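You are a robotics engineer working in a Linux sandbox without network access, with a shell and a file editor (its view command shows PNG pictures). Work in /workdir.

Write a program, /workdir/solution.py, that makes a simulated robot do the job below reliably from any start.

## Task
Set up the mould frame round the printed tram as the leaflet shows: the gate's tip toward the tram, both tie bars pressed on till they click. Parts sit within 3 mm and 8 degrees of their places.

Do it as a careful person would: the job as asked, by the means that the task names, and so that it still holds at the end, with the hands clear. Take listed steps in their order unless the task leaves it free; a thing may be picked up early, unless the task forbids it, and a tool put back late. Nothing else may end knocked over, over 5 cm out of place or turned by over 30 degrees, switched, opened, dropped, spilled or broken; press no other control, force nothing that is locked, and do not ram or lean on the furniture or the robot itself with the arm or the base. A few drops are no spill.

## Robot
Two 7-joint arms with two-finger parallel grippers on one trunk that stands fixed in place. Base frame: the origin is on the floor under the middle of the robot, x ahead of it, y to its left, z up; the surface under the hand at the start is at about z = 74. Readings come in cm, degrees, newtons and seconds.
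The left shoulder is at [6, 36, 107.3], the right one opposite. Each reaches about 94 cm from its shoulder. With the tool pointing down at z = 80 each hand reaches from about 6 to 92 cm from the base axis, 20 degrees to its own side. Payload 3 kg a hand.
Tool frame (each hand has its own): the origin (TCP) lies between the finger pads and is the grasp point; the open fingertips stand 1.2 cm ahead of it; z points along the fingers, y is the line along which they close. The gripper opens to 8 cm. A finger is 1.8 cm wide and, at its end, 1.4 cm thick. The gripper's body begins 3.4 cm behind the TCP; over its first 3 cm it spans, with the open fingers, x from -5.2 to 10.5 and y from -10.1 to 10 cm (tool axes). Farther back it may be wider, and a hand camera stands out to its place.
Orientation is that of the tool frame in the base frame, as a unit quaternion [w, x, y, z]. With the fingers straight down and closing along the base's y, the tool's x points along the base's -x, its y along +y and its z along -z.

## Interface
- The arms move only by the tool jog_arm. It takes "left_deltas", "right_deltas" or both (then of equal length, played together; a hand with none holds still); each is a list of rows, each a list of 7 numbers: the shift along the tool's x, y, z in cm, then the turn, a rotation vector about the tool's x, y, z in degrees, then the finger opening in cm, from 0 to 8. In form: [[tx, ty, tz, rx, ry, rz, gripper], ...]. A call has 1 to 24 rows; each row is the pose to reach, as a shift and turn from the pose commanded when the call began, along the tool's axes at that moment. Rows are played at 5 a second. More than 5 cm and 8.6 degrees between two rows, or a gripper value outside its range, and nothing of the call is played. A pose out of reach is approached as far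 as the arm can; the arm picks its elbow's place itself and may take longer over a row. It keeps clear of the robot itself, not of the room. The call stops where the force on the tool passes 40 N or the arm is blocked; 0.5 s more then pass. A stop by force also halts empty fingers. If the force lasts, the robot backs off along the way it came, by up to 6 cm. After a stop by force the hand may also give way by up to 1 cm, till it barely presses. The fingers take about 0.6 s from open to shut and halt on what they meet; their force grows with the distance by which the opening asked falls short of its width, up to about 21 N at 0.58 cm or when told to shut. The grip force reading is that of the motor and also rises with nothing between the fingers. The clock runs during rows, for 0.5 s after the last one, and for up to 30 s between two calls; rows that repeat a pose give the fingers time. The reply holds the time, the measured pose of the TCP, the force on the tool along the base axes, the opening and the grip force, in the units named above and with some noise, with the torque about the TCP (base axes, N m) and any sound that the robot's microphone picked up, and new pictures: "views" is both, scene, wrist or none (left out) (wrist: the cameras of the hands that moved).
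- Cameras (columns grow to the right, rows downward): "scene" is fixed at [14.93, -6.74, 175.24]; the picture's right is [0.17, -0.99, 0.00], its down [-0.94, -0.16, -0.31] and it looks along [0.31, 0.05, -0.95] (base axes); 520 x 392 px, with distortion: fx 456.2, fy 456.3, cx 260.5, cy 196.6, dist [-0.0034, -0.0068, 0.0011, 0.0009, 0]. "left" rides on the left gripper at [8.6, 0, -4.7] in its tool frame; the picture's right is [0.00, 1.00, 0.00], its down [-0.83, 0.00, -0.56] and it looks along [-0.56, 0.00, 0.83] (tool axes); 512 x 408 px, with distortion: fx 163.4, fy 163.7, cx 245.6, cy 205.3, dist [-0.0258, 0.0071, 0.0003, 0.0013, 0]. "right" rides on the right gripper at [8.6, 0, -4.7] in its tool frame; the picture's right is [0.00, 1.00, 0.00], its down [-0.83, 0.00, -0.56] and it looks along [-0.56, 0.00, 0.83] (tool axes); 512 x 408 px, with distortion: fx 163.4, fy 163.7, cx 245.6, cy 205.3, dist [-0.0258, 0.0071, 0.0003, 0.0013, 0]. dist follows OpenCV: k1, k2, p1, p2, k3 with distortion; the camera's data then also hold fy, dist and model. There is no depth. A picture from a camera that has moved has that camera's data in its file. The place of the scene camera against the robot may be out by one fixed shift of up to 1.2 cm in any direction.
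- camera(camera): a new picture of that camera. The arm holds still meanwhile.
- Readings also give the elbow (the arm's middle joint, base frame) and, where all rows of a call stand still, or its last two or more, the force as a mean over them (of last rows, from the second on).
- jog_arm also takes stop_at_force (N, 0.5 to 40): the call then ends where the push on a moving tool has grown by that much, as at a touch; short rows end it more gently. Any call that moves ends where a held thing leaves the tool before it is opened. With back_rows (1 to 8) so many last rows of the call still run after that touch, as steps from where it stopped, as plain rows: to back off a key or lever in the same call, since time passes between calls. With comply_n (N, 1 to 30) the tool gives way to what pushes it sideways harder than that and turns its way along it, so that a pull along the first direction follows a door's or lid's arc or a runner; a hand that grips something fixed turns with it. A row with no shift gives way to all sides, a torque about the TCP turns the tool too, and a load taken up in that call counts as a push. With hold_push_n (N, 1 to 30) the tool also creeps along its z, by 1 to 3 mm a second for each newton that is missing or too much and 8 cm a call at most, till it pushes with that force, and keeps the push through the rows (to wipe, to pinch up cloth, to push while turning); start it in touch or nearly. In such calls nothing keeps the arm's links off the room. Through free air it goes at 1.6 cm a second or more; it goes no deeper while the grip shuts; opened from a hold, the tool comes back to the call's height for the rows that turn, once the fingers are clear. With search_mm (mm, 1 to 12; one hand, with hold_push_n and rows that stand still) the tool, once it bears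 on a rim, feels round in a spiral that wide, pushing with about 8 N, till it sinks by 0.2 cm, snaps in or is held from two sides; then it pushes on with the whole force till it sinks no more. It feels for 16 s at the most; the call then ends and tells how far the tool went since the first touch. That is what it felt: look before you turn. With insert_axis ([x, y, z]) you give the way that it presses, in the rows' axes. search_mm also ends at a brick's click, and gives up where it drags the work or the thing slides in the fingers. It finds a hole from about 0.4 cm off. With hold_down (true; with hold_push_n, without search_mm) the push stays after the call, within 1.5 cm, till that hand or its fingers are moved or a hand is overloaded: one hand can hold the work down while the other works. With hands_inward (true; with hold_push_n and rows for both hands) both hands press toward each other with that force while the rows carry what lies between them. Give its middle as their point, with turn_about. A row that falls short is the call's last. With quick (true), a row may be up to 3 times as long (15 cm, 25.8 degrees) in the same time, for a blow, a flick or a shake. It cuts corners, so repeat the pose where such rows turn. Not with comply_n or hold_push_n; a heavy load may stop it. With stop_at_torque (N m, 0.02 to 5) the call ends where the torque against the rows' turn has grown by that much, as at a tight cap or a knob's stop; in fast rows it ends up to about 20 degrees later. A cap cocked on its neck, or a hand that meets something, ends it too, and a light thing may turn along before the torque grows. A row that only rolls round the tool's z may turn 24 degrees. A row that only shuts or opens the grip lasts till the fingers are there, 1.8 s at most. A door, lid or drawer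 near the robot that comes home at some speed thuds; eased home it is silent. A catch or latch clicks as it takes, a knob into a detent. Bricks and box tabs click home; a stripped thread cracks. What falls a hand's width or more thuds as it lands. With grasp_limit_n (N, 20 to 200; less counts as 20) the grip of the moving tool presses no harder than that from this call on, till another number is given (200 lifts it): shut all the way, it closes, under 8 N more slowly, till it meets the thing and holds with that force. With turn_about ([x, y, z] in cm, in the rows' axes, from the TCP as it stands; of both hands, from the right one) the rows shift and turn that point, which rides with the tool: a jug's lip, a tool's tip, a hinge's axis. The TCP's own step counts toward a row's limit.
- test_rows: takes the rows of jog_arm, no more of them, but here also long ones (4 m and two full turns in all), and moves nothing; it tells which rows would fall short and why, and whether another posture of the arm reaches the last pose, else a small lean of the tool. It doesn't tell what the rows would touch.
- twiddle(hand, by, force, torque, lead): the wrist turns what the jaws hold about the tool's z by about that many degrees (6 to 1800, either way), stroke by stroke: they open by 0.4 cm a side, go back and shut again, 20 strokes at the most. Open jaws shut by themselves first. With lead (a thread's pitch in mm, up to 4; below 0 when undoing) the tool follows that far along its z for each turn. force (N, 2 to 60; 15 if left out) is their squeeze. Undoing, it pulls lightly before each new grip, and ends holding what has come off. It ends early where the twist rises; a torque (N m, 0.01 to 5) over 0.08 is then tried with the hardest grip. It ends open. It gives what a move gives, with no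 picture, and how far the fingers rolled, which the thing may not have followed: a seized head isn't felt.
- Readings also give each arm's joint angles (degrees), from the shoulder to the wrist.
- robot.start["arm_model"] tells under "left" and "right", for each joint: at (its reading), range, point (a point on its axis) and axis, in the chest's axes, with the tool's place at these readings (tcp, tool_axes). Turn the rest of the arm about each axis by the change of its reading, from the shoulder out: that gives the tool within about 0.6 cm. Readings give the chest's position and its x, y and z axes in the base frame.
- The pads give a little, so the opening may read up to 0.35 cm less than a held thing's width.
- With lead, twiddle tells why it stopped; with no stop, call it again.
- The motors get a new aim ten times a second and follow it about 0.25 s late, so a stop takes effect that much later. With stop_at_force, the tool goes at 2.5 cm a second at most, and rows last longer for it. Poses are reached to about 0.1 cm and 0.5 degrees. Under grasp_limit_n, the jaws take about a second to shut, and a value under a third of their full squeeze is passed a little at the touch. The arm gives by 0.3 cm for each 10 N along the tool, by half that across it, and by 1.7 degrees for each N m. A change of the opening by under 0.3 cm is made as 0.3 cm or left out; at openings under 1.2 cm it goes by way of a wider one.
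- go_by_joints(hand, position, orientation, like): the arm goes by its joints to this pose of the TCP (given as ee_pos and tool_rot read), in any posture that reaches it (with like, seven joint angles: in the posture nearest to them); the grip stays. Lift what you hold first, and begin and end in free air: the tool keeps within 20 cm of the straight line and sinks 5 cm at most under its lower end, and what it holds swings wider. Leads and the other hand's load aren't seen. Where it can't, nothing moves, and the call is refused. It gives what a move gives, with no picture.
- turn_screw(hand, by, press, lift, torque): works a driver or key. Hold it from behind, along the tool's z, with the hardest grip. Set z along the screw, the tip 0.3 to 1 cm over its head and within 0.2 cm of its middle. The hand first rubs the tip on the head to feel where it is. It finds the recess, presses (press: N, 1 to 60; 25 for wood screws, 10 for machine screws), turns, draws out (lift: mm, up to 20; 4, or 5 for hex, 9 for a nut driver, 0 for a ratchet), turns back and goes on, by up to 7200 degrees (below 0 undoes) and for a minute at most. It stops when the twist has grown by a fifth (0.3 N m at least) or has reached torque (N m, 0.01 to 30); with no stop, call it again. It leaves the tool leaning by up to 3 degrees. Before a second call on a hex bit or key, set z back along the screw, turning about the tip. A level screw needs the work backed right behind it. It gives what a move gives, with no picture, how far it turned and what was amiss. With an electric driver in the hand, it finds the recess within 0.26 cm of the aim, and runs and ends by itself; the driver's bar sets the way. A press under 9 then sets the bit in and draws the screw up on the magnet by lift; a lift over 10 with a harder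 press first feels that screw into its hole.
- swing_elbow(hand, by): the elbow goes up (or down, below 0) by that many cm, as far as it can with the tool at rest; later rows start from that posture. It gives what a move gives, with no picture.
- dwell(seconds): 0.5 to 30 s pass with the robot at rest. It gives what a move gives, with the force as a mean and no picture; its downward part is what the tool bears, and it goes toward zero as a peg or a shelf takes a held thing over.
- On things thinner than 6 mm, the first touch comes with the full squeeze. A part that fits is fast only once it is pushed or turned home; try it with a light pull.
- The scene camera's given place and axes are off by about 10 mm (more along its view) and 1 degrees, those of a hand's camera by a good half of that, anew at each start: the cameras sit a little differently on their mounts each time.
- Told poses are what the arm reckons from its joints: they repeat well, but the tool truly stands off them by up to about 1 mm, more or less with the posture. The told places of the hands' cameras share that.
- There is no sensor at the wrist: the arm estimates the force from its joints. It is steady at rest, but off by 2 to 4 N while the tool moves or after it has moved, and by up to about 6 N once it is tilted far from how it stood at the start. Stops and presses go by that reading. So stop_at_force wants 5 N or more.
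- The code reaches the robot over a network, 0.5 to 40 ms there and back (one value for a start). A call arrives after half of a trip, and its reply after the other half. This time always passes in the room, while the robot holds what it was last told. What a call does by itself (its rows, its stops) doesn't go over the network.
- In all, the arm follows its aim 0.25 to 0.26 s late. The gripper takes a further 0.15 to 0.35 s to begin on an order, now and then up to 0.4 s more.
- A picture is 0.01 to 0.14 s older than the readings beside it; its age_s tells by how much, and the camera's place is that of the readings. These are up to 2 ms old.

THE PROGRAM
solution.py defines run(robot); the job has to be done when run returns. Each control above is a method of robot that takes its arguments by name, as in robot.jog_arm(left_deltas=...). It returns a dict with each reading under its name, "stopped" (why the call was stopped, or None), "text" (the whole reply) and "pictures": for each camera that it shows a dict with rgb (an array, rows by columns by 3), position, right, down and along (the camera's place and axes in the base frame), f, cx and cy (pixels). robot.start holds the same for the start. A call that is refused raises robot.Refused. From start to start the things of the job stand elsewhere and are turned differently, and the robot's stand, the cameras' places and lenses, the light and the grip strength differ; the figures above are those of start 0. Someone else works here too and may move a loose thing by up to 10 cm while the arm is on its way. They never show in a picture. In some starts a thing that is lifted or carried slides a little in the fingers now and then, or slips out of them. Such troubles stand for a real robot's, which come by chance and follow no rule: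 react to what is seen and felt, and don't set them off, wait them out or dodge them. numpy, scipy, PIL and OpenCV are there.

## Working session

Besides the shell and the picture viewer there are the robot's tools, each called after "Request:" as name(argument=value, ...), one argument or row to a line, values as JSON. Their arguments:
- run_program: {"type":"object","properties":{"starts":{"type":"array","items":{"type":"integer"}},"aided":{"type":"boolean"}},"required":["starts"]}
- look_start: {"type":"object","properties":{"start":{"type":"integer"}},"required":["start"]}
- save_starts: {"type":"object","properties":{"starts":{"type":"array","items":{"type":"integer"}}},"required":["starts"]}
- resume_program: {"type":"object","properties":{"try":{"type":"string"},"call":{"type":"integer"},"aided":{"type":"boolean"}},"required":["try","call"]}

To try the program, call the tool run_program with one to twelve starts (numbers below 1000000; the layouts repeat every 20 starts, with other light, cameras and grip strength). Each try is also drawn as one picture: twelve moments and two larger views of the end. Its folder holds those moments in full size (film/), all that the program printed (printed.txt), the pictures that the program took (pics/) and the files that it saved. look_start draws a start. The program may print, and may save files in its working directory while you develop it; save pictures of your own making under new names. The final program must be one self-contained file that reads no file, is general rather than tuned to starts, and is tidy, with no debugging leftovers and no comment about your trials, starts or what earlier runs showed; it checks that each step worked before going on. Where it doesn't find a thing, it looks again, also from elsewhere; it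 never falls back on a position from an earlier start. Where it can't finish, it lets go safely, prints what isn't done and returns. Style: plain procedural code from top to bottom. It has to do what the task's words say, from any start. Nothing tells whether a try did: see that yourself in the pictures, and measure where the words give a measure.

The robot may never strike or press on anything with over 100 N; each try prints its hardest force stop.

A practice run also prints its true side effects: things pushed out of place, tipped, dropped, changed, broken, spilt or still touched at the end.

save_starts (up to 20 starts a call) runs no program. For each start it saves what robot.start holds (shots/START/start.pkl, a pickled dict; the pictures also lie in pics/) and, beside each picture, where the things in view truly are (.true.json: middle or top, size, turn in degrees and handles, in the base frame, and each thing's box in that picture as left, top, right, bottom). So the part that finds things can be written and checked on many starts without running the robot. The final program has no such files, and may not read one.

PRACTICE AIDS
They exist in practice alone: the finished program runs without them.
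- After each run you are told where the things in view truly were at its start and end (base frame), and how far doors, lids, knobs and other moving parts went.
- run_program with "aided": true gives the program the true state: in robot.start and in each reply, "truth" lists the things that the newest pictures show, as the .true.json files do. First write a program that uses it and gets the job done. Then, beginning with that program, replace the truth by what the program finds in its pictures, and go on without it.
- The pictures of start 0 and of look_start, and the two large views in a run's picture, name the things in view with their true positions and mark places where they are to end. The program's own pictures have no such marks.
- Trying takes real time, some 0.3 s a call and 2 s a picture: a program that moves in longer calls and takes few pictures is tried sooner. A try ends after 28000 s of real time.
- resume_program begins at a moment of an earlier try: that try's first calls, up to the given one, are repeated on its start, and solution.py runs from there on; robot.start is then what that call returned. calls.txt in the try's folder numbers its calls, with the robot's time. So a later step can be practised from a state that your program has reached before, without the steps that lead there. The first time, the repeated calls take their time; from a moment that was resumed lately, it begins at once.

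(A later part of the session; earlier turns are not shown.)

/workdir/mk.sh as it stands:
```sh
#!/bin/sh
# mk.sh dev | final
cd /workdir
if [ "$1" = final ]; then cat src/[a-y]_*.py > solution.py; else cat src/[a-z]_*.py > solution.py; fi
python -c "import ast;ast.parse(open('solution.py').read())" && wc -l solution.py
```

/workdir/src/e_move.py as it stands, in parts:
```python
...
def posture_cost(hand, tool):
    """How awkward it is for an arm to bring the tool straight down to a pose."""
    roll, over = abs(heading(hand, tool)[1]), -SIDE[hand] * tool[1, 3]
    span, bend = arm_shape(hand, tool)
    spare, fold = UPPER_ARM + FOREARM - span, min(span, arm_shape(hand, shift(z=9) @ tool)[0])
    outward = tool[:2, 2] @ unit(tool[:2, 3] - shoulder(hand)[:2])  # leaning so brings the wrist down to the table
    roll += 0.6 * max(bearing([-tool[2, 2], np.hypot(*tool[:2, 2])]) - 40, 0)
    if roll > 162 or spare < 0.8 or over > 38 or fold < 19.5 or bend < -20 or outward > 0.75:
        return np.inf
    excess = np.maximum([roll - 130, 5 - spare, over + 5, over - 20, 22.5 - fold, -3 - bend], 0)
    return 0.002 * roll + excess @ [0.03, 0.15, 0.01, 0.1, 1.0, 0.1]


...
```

```bash
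cd /workdir; python - <<'E'
def sub(f,a,b):
    s=open(f).read(); assert s.count(a)==1,(f,a,s.count(a)); open(f,'w').write(s.replace(a,b))
sub('src/e_move.py','''    excess = np.maximum([roll - 130, 5 - spare, over + 5, over - 20, 22.5 - fold, -3 - bend], 0)
    return 0.002 * roll + excess @ [0.03, 0.15, 0.01, 0.1, 1.0, 0.1]
''','''    excess = np.maximum([roll - 130, 5 - spare, over + 5, over - 20, 22.5 - fold, 21.5 - fold, -3 - bend], 0)
    return 0.002 * roll + excess @ [0.03, 0.15, 0.01, 0.1, 1.0, 4.0, 0.1]
''')
E
cat > endpics.py <<'E'
import sys,glob,cv2,numpy as np,json,re
# the last hand-camera picture taken before the first tie bar / of the finished frame
tiles=[]
for d in sorted(glob.glob('runs/%s_*'%sys.argv[1])):
    f=sorted(glob.glob(d+'/film/*.png'))[-1]
    im=cv2.imread(f)
    hsv=cv2.cvtColor(im,cv2.COLOR_BGR2HSV)
    m=((hsv[...,0]<14)&(hsv[...,1]>150)&(hsv[...,2]>70)).astype(np.float32)
    m[:int(.33*len(m))]=0
    b=((hsv[...,0]>98)&(hsv[...,0]<118)&(hsv[...,1]>110)).astype(np.float32)
    s=cv2.GaussianBlur(m,(0,0),9)*cv2.GaussianBlur(b,(0,0),12)
    y,x=np.unravel_index(s.argmax(),s.shape)
    k=im.shape[1]/520
    c=cv2.getRectSubPix(im,(int(100*k),int(60*k)),(float(x),float(y)))
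    c=cv2.resize(c,(400,240),interpolation=cv2.INTER_CUBIC)
    cv2.putText(c,d.split('start')[1],(4,16),0,.55,(255,255,255),2)
    tiles.append(c)
while len(tiles)%4: tiles.append(np.zeros_like(tiles[0]))
cv2.imwrite('ends_%s.png'%sys.argv[1],np.vstack([np.hstack(tiles[i:i+4]) for i in range(0,len(tiles),4)]))
E
python endpics.py 040; ./mk.sh dev
```

```text
2064 solution.py
```

View /workdir/ends_040.png

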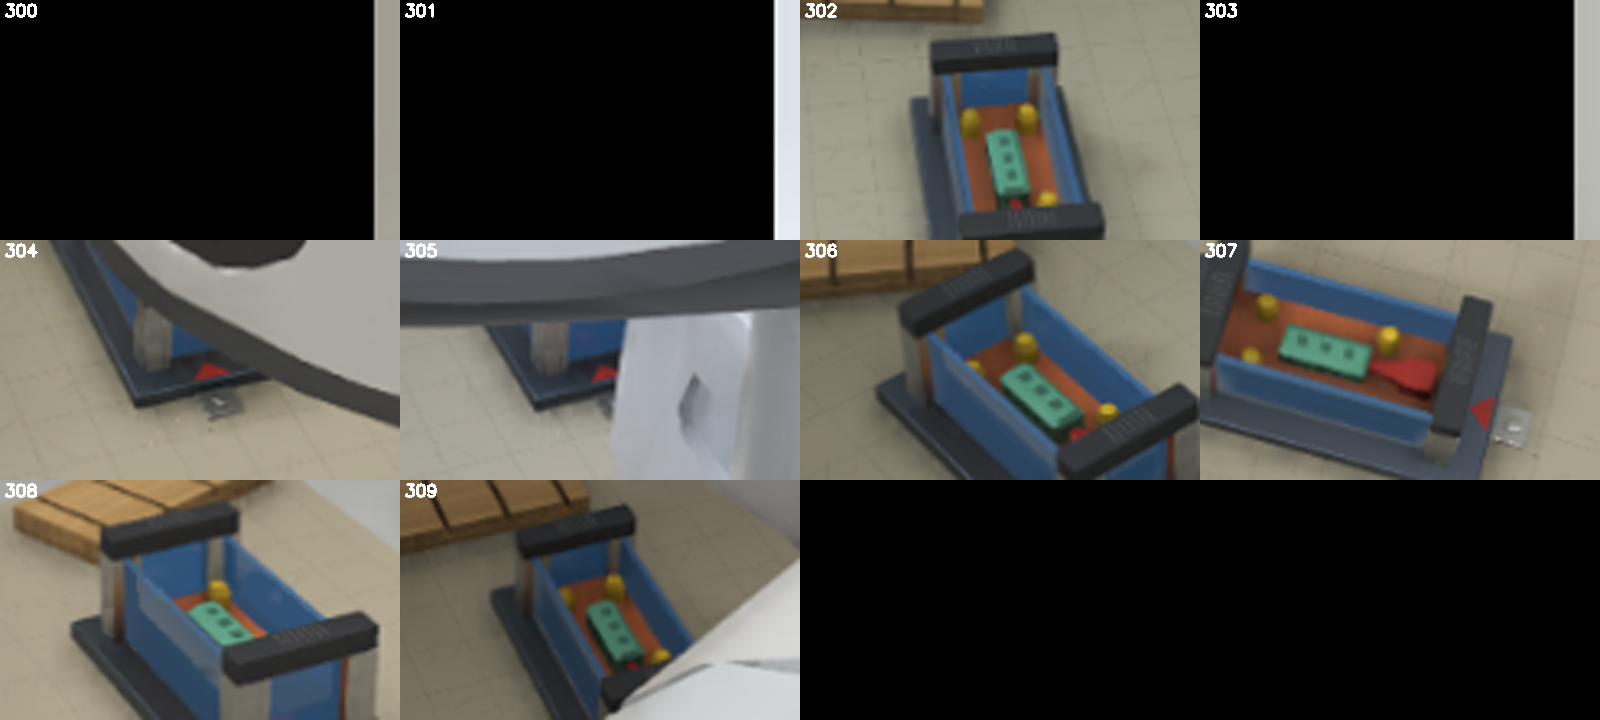

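```bash
cd /workdir; cat > endpics.py <<'E'
import sys,glob,cv2,numpy as np
# of the last hand-camera pictures of each try, the one that shows most of the inside of the frame
tiles=[]
for d in sorted(g for a in sys.argv[1:] for g in glob.glob('runs/%s_*'%a)):
    best=None
    for f in sorted(glob.glob(d+'/pics/*.png'),key=lambda f:int(f.split('/')[-1].split('_')[0]))[-14:]:
        im=cv2.imread(f); hsv=cv2.cvtColor(im,cv2.COLOR_BGR2HSV); H,S,V=hsv.transpose(2,0,1).astype(int)
        g=((H>65)&(H<92)&(S>55)&(V>50)).astype(np.float32)
        y=((H>19)&(H<30)&(S>130)&(V>50)).astype(np.float32)
        r=(((H<5)|(H>174))&(S>130)&(V>40)).astype(np.float32)
        B=lambda a:cv2.blur(a,(110,110))
        s=B(g)**.5*B(y)*B(r)**.7
        if best is None or s.max()>best[0]:
            yy,xx=np.unravel_index(s.argmax(),s.shape)
            w=np.zeros_like(g); w[max(yy-55,0):yy+55,max(xx-55,0):xx+55]=1
            m=cv2.moments((g+y+r)*w)
            best=(s.max(),im,(m['m10']/(m['m00']+1e-9),m['m01']/(m['m00']+1e-9)),f)
    c=cv2.resize(cv2.getRectSubPix(best[1],(150,120),best[2]),(375,300),interpolation=cv2.INTER_CUBIC)
    c=np.clip(c*(200/np.percentile(c,97)),0,255).astype(np.uint8)
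    cv2.putText(c,d.split('start')[1]+' '+best[3].split('/')[-1][:5],(4,16),0,.55,(255,255,255),2)
    tiles.append(c)
while len(tiles)%4: tiles.append(np.zeros_like(tiles[0]))
cv2.imwrite('ends_%s.png'%sys.argv[1],np.vstack([np.hstack(tiles[i:i+4]) for i in range(0,len(tiles),4)]))
E
python endpics.py 040
```

```text
(no output)
```

View /workdir/ends_040.png

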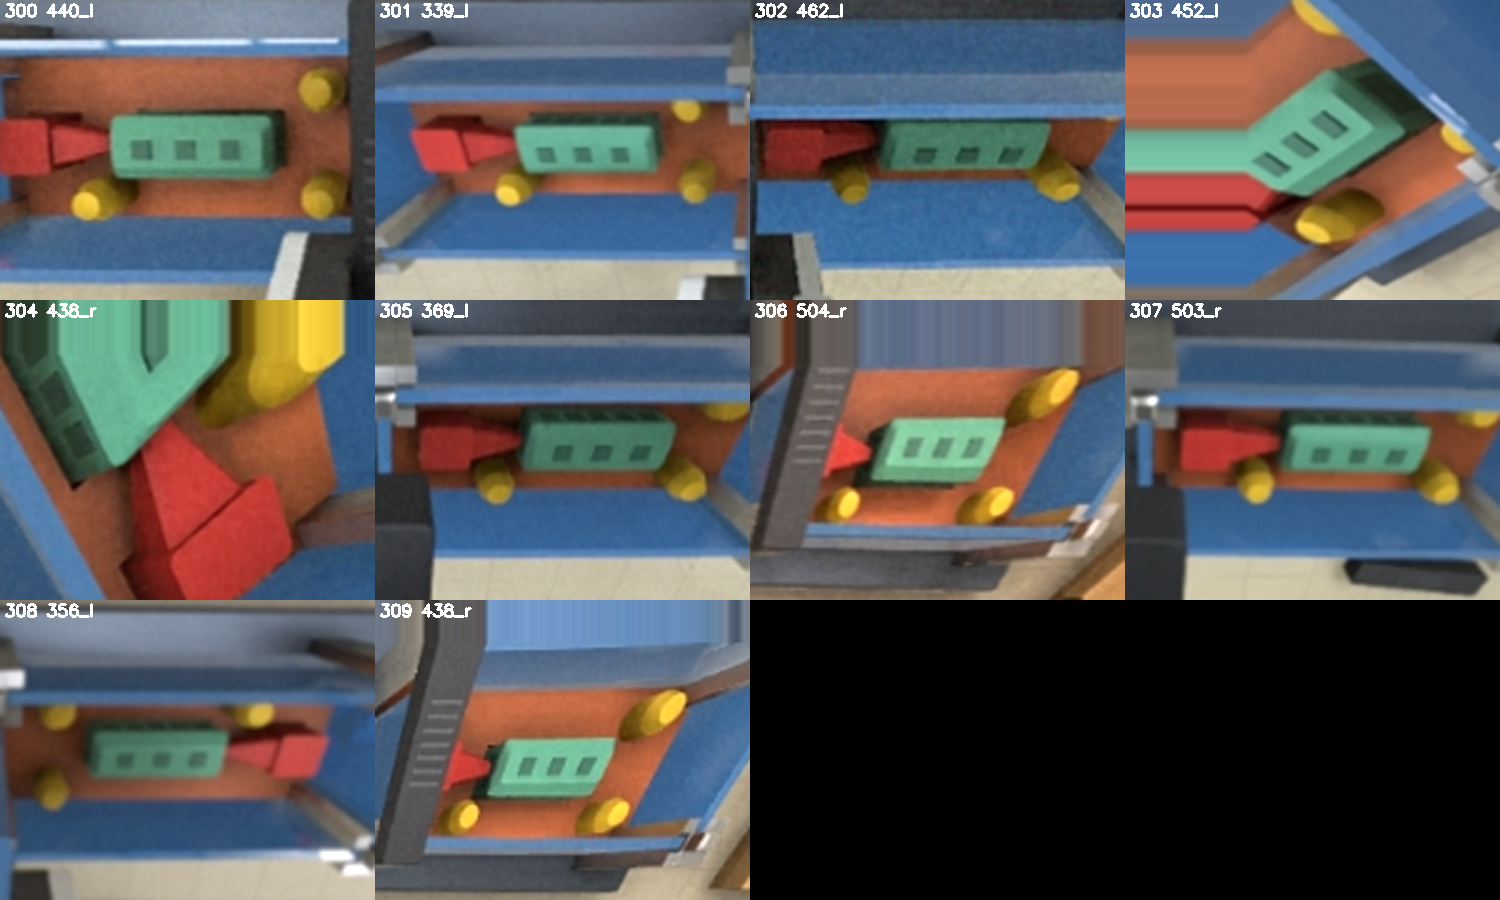

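Request:
run_program(
  starts=[327,347,325,324],
  aided=true,
)

```text
start 327: the program ran to its end; ended at 693 s after 452 calls; force stops 0; side effects: none; picture: runs/041_start327/film.png
truly, at the start (base frame, cm): parting bed middle [60.2, -18.4, 75.1], turned 55.0 degrees; printed tram middle [39.9, -11.7, 75.1], turned 98.0 degrees; pouring gate middle [34.6, -36.0, 74.9], turned -53.0 degrees; locating cone middle [39.5, 9.3, 74.8], turned 107.0 degrees; locating cone middle [35.8, -0.3, 74.8], turned 83.0 degrees; locating cone middle [47.5, -24.8, 74.8], turned 146.0 degrees; long mould wall middle [58.1, 22.6, 77.3], turned -69.0 degrees; long mould wall middle [53.8, 20.9, 77.3], turned -69.0 degrees; short mould wall middle [49.5, 19.2, 77.3], turned -69.0 degrees; short mould wall middle [45.2, 17.6, 77.3], turned -69.0 degrees; tie bar middle [58.6, 3.8, 74.6], turned 172.0 degrees; tie bar middle [29.6, 8.3, 74.6], turned -167.0 degrees; mould leaflet middle [79.9, -8.2, 87.3], turned -96.0 degrees; green plug middle [50.2, 35.7, 74.7], turned -90.0 degrees; green plug middle [50.2, 42.3, 74.7], turned -90.0 degrees; slotted block middle [51.7, 20.1, 74.9], turned -69.0 degrees
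truly, at the end (base frame, cm): parting bed middle [47.8, -5.0, 76.3], turned -90.0 degrees; printed tram middle [47.9, -4.5, 77.4], turned -90.0 degrees; pouring gate middle [47.9, -9.1, 77.2], turned -90.0 degrees; locating cone middle [49.7, -7.8, 77.6], turned 94.0 degrees; locating cone middle [49.6, -0.4, 77.6], turned 75.0 degrees; long mould wall middle [44.7, -5.0, 77.7], turned -90.0 degrees; long mould wall middle [50.9, -5.0, 77.7], turned -90.0 degrees; short mould wall middle [47.8, 2.3, 77.7], turned 0.0 degrees; short mould wall middle [47.8, -12.2, 77.7], turned -180.0 degrees; tie bar middle [47.8, 2.2, 81.1], turned -90.0 degrees; tie bar middle [47.8, -12.2, 81.1], turned 90.0 degrees; filter fan middle [39.8, -47.0, 75.0], turned -78.0 degrees; filter chassis middle [46.8, -62.0, 75.0], turned -90.0 degrees; green lead middle [38.6, 39.0, 74.3]; dust filter middle [46.8, -40.5, 75.0], turned 90.0 degrees; filter housing middle [56.8, -46.5, 76.0], turned -95.0 degrees
The mould frame is set up.

start 347: the program ran to its end; ended at 684 s after 450 calls; force stops 0; side effects: none; picture: runs/041_start347/film.png
truly, at the start (base frame, cm): parting bed middle [60.2, -18.4, 75.1], turned 55.0 degrees; printed tram middle [39.9, -11.7, 75.1], turned 98.0 degrees; pouring gate middle [34.6, -36.0, 74.9], turned -53.0 degrees; locating cone middle [39.5, 9.3, 74.8], turned 107.0 degrees; locating cone middle [35.8, -0.3, 74.8], turned 83.0 degrees; locating cone middle [47.5, -24.8, 74.8], turned 146.0 degrees; long mould wall middle [58.1, 22.6, 77.3], turned -69.0 degrees; long mould wall middle [53.8, 20.9, 77.3], turned -69.0 degrees; short mould wall middle [49.5, 19.2, 77.3], turned -69.0 degrees; short mould wall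 middle [45.2, 17.6, 77.3], turned -69.0 degrees; tie bar middle [58.6, 3.8, 74.6], turned 172.0 degrees; tie bar middle [29.6, 8.3, 74.6], turned -167.0 degrees; slotted block middle [51.7, 20.1, 74.9], turned -69.0 degrees; mould leaflet middle [79.9, -8.2, 87.3], turned -96.0 degrees; green plug middle [50.2, 35.7, 74.7], turned -90.0 degrees; green plug middle [50.2, 42.3, 74.7], turned -90.0 degrees
truly, at the end (base frame, cm): parting bed middle [47.8, -5.0, 76.3], turned -90.0 degrees; printed tram middle [47.8, -4.3, 77.4], turned -90.0 degrees; pouring gate middle [47.8, -9.0, 77.2], turned -90.0 degrees; locating cone middle [49.7, -7.7, 77.6], turned 107.0 degrees; locating cone middle [49.6, -0.3, 77.6], turned 110.0 degrees; long mould wall middle [44.7, -5.0, 77.7], turned -90.0 degrees; long mould wall middle [50.9, -5.0, 77.7], turned -90.0 degrees; short mould wall middle [47.8, 2.3, 77.7], turned 0.0 degrees; short mould wall middle [47.8, -12.2, 77.7], turned -180.0 degrees; tie bar middle [47.8, 2.2, 81.1], turned -90.0 degrees; tie bar middle [47.8, -12.2, 81.1], turned 90.0 degrees; filter fan middle [39.8, -47.0, 75.0], turned -78.0 degrees; filter chassis middle [46.8, -62.0, 75.0], turned -90.0 degrees; dust filter middle [46.8, -40.5, 75.0], turned 90.0 degrees; filter housing middle [56.8, -46.5, 76.0], turned -95.0 degrees
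The mould frame is set up.

start 325: the program ran to its end; ended at 633 s after 422 calls; force stops 0; side effects: none; picture: runs/041_start325/film.png
truly, at the start (base frame, cm): parting bed middle [55.2, -15.8, 75.1], turned -76.0 degrees; printed tram middle [35.3, -28.1, 75.1], turned 42.0 degrees; pouring gate middle [38.7, 5.8, 74.9], turned 137.0 degrees; locating cone middle [35.5, -22.5, 74.8], turned -78.0 degrees; locating cone middle [34.1, -17.9, 74.8], turned -119.0 degrees; locating cone middle [41.0, -7.6, 74.8], turned 15.0 degrees; long mould wall middle [54.1, 26.0, 77.3], turned -101.0 degrees; long mould wall middle [49.5, 26.8, 77.3], turned -101.0 degrees; short mould wall middle [45.0, 27.7, 77.3], turned -101.0 degrees; short mould wall middle [40.5, 28.6, 77.3], turned -101.0 degrees; tie bar middle [39.2, 14.1, 74.6], turned 29.0 degrees; tie bar middle [62.5, 33.8, 74.6], turned -109.0 degrees; green plug middle [55.2, 45.7, 74.7], turned -90.0 degrees; green plug middle [55.2, 52.3, 74.7], turned -90.0 degrees; slotted block middle [47.3, 27.3, 74.9], turned -101.0 degrees; green lead middle [43.6, 49.0, 74.3]
truly, at the end (base frame, cm): parting bed middle [52.8, 5.0, 76.3], turned -90.0 degrees; printed tram middle [52.8, 5.6, 77.4], turned 90.0 degrees; pouring gate middle [52.7, 1.0, 77.2], turned -89.0 degrees; locating cone middle [54.7, 2.2, 77.6], turned -54.0 degrees; locating cone middle [51.0, 9.7, 77.6], turned -106.0 degrees; locating cone middle [54.6, 9.7, 77.6], turned -21.0 degrees; long mould wall middle [49.7, 5.0, 77.7], turned -90.0 degrees; long mould wall middle [55.9, 5.0, 77.7], turned -90.0 degrees; short mould wall middle [52.8, 12.2, 77.7], turned 0.0 degrees; short mould wall middle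 [52.8, -2.2, 77.7], turned 0.0 degrees; tie bar middle [52.8, -2.2, 81.1], turned 90.0 degrees; tie bar middle [52.8, 12.3, 81.1], turned -90.0 degrees; yellow lead middle [43.5, 64.0, 74.3]; green lead middle [43.6, 49.0, 74.3]; filter chassis middle [51.8, -52.0, 75.0], turned -90.0 degrees; red lead middle [43.5, 79.0, 74.3]
bed: the hand met something on its way down
The mould frame is set up.

start 324: the program ran to its end; ended at 683 s after 440 calls; force stops 0; side effects: none; picture: runs/041_start324/film.png
truly, at the start (base frame, cm): parting bed middle [56.5, -10.7, 75.1], turned 90.0 degrees; printed tram middle [36.5, -22.2, 75.1], turned -129.0 degrees; pouring gate middle [36.9, -9.9, 74.9], turned 22.0 degrees; locating cone middle [32.2, -9.4, 74.8], turned 92.0 degrees; locating cone middle [39.9, -28.0, 74.8], turned 131.0 degrees; locating cone middle [54.7, -0.1, 74.8], turned 109.0 degrees; long mould wall middle [49.2, 29.6, 77.3], turned -59.0 degrees; long mould wall middle [45.3, 27.2, 77.3], turned -59.0 degrees; short mould wall middle [41.4, 24.8, 77.3], turned -59.0 degrees; short mould wall middle [37.4, 22.4, 77.3], turned -59.0 degrees; tie bar middle [61.4, 33.2, 74.6], turned -14.0 degrees; tie bar middle [38.4, 0.0, 74.6], turned 13.0 degrees; slotted block middle [43.3, 26.0, 74.9], turned -59.0 degrees; green plug middle [50.2, 45.7, 74.7], turned -90.0 degrees; green lead middle [38.6, 49.0, 74.3]; green plug middle [50.2, 52.3, 74.7], turned -90.0 degrees
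truly, at the end (base frame, cm): parting bed middle [47.8, 5.0, 76.3], turned -90.0 degrees; printed tram middle [47.8, 5.6, 77.4], turned -90.0 degrees; pouring gate middle [47.8, 0.9, 77.2], turned -90.0 degrees; locating cone middle [49.6, 9.7, 77.6], turned 63.0 degrees; locating cone middle [46.0, 9.7, 77.6], turned 164.0 degrees; locating cone middle [49.7, 2.2, 77.6], turned 171.0 degrees; long mould wall middle [51.0, 5.0, 77.7], turned -90.0 degrees; long mould wall middle [44.6, 5.0, 77.7], turned -90.0 degrees; short mould wall middle [47.8, -2.2, 77.7], turned 0.0 degrees; short mould wall middle [47.8, 12.2, 77.7], turned 180.0 degrees; tie bar middle [47.8, -2.2, 81.1], turned -90.0 degrees; tie bar middle [47.8, 12.2, 81.1], turned 90.0 degrees; yellow lead middle [38.5, 64.0, 74.3]; green lead middle [38.6, 49.0, 74.3]; filter chassis middle [46.8, -52.0, 75.0], turned -90.0 degrees; yellow plug middle [50.1, 60.7, 74.7], turned -90.0 degrees
long wall: it does not go in
The mould frame is set up.
```

```bash
cd /workdir; grep -B12 -A12 "PRINT bed" runs/041_start325/log.txt | cut -c1-230; echo; grep -B22 -A3 "PRINT long wall" runs/041_start324/log.txt | cut -c1-260; grep -h "CHOOSE gate" runs/041_start3[24]7/log.txt
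```

```text
#54 survey<run FIND tram (35.34 -28.07 73.95|42.9 t0.2)0.82 
#54 survey<run FIND gate (37.97 6.41 74.02|136.8 t0.3)0.84 
#54 survey<run FIND cone (40.97 -7.61 74.00|6.0 t0.1)0.77 (34.15 -17.97 73.98|1.8 t0.0)0.74 (35.55 -22.49 73.99|5.7 t0.1)0.74 
#54 survey<run FIND tie bar (39.14 14.07 74.06|118.9 t0.4)0.89 (62.46 33.78 74.08|162.4 t0.7)0.86 
#54 fill<run CHOOSE bed (55.27 -15.83 74.04|-76.0 t0.3) right cost 0.3 grip (0.00 0.00 1.45|-0.0 t0.0) open 7.1  
#54 fill<run UNTANGLE l [ -25.   24.   61.  133.  -33.   40. -119.] 
#54 fill<run UNTANGLE r [-70. -40.  24. 148.  16.  70. -57.] 
#60 refit<come_down fit16 bed v24 (55.29 -15.93 74.00|-76.2 t0.2) d [ 0.02 -0.09 -0.04 -0.06 -0.   -0.19] s0.84
#60 refit<come_down fit17 bed v24 (55.29 -15.92 73.99|-76.2 t0.2) d [-0.    0.   -0.01 -0.06 -0.03 -0.01] s0.87
#60 come_down<grip REFIT bed 0.87 
#60 come_down<grip FIND bed (55.35 -16.19 74.00|-76.2 t0.2)0.53 
#62 creep<lower jog r stop_a=8 (55.33 -15.78 76.84|-76.1 t0.2) miss [0.04 0.14 1.4 ] F [ 1.8 -0.5 -0.4] w7.10 TOUCH 
#62 fill<run PRINT bed: the hand met something on its way down
#62 look_again<fill UNTANGLE r [-18.  38.  36. 125. -46.  30. -50.] 
#70 refit<look_again fit18 bed v27 (54.86 -16.63 73.97|-76.6 t0.1) d [-0.43 -0.71 -0.02 -0.   -0.07 -0.38] s0.09
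#70 refit<look_again fit19 bed v27 (54.85 -16.65 73.97|-76.2 t0.1) d [-0.01 -0.02 -0.   -0.   -0.05  0.41] s0.09
#70 look_again<fill REFIT bed -0.01 
#70 refit<look_again fit20 cone v27 (41.00 -7.60 74.00|6.0 t0.1) d [ 0.03  0.01 -0.    0.02  0.01  0.  ] s0.81
#70 refit<look_again fit21 cone v27 (41.00 -7.60 73.99|6.0 t0.2) d [ 0.    0.01 -0.01  0.05 -0.02  0.  ] s0.88
#70 look_again<fill REFIT cone 0.87 
#70 locate<look_again FIND bed (47.64 -15.36 73.97|-80.3 t0.1)0.88 
#78 locate<look_again FIND_LYING L0 v28+4 bed (47.63 -15.36 75.09) rest0 tilt 0 s1.04 TRUE [47.6, -15.4, 75.1] tilt 0 5s
#78 fill<run CHOOSE bed (47.63 -15.36 73.97|-80.3 t0.0) right cost 0.3 grip (0.00 0.00 1.45|-0.0 t0.0) open 7.1  
#83 fill<run UNTANGLE l [ 11. -26.   1. 141.   0.  65.  11.] 
#86 fill<run UNTANGLE r [ 10. -26.   1. 140.   0.  66.  11.] 

#213 refit<come_down fit91 long wall v55 (45.49 27.15 74.85|121.2 t0.3) d [ 0.14 -0.15  0.05  0.12 -0.29  0.15] s0.95
#213 refit<come_down fit92 long wall v55 (45.52 27.16 74.84|121.2 t0.6) d [ 0.03  0.01 -0.    0.11 -0.3   0.01] s0.98
#213 come_down<grip REFIT long wall 0.97 
#215 creep<lower jog l stop_a=8 (45.41 27.12 79.35|121.1 t0.2) miss [-0.08 -0.03 -0.04] F [-0.5 -1.3  0.8] w1.78  
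#216 refit<grip fit93 long wall v56 (45.53 27.17 74.85|121.2 t0.7) d [ 0.01  0.01  0.    0.05 -0.09 -0.04] s0.93
#216 refit<grip fit94 long wall v56 (45.54 27.17 74.84|121.2 t0.8) d [ 0.    0.   -0.01 -0.01 -0.07  0.01] s0.95
#216 grip<pick REFIT long wall 0.95 
#217 set_opening<grip jog l  (45.41 27.12 79.36|121.1 t0.2) miss [-0.08 -0.03 -0.03] F [-0.4 -1.3  0.8] w0.35  
#218 creep<pick jog l stop_a=18 (45.48 27.15 82.32|121.1 t0.2) miss [-0.01 -0.   -0.07] F [-0.5  1.2 -0.5] w0.30  
#222 line_up<put_in HAND fit95 long wall v57 H0 0.48 [-0.    0.08  0.09] H1 0.48 [-0.    0.01 -0.02] 
#222 seen_place<line_up fit96 base v57 (48.00 4.96 74.05|-89.9 t0.0) d [ 0.01 -0.    0.05  0.03 -0.01 -0.02] s0.75
#224 creep<line_up jog l stop_a=8 (51.07 4.98 86.23|90.2 t0.5) miss [ 0.02  0.   -0.01] F [ 0.3 -1.3  1.5] w0.30  
#225 line_up<put_in HAND fit97 long wall v58 H0 0.50 [-0.   -0.01 -0.  ] H1 0.50 [-0.    0.01 -0.02] 
#225 seen_place<line_up fit98 base v58 (47.99 4.96 74.01|-89.9 t0.0) d [-0.01 -0.    0.01  0.04 -0.01 -0.03] s0.77
#227 creep<line_up jog l stop_a=8 (51.07 4.98 86.24|90.2 t0.5) miss [0.02 0.01 0.03] F [ 0.3 -1.3  1.4] w0.30  
#228 creep<seat jog l stop_a=8 (51.05 4.95 84.78|90.2 t0.5) miss [ 0.   -0.02 -0.01] F [-1.  -1.9  1.7] w0.30  
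#229 seat<put_in jog l  (51.04 4.98 84.82|90.0 t0.3) miss [-0.01 -0.14  0.03] F [-0.9 -5.9  2.3] w0.30  
#230 seat<put_in jog l  (51.06 4.87 84.79|90.1 t0.5) miss [ 0.01  0.05 -0.  ] F [-0.2 -0.3  2.3] w0.30  
#231 seat<put_in jog l  (51.04 4.92 84.79|90.1 t0.5) miss [-0.01 -0.05 -0.  ] F [ 0.  -2.1  1.2] w0.30  
#232 creep<seat jog l stop_a=8 (51.06 4.90 81.16|90.1 t0.7) miss [ 0.01 -0.07  1.58] F [-0.4 -0.5  2.2] w0.27 TOUCH 
#233 bear_down<seat jog l hold_p=10 search=2.5 (50.98 4.92 81.12|90.0 t0.8) miss [-0.08  0.02 -0.04] F [ 0.2 -0.7  1. ] w0.27 it sank and bears again, or is held from two sides; the commanded pose is now the measured one ['the left tool went since the first to
#234 creep<seat jog l stop_a=8 (51.09 4.96 86.17|89.9 t0.6) miss [ 0.04 -0.01 -0.04] F [-0.8 -1.   0.1] w0.27  
#234 fill<run PRINT long wall: it does not go in
#238 creep<set_down jog l stop_a=6 (45.46 27.13 80.96|121.4 t0.9) miss [0.05 0.01 1.89] F [-0.3 -1.   0.9] w0.27 TOUCH 
#239 set_opening<release jog l  (45.46 27.14 80.96|121.4 t0.9) miss [0.   0.01 0.  ] F [-0.6 -0.8  0.4] w1.78  
#240 look_again<fill UNTANGLE l [ 16.  -3.  -3. 156.  -2.  26. -44.] 
#242 fill<run CHOOSE gate (35.16 -36.80 74.06|-52.5 t0.1) left cost 3.2 grip (0.00 0.00 1.90|180.0 t0.0) open 3.2  
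#240 fill<run CHOOSE gate (35.12 -36.75 74.11|-52.6 t0.1) left cost 3.2 grip (0.00 0.00 1.90|180.0 t0.0) open 3.2  
```

```bash
cd /workdir; ./mk.sh final; awk 'length>120' solution.py; grep -n "open(\|pickle\|truth\|_log" solution.py; md5sum solution.py; cp solution.py final_042.py
```

```text
1957 solution.py
2b3183f90868548e5ea8d6dad670846b  solution.py
```

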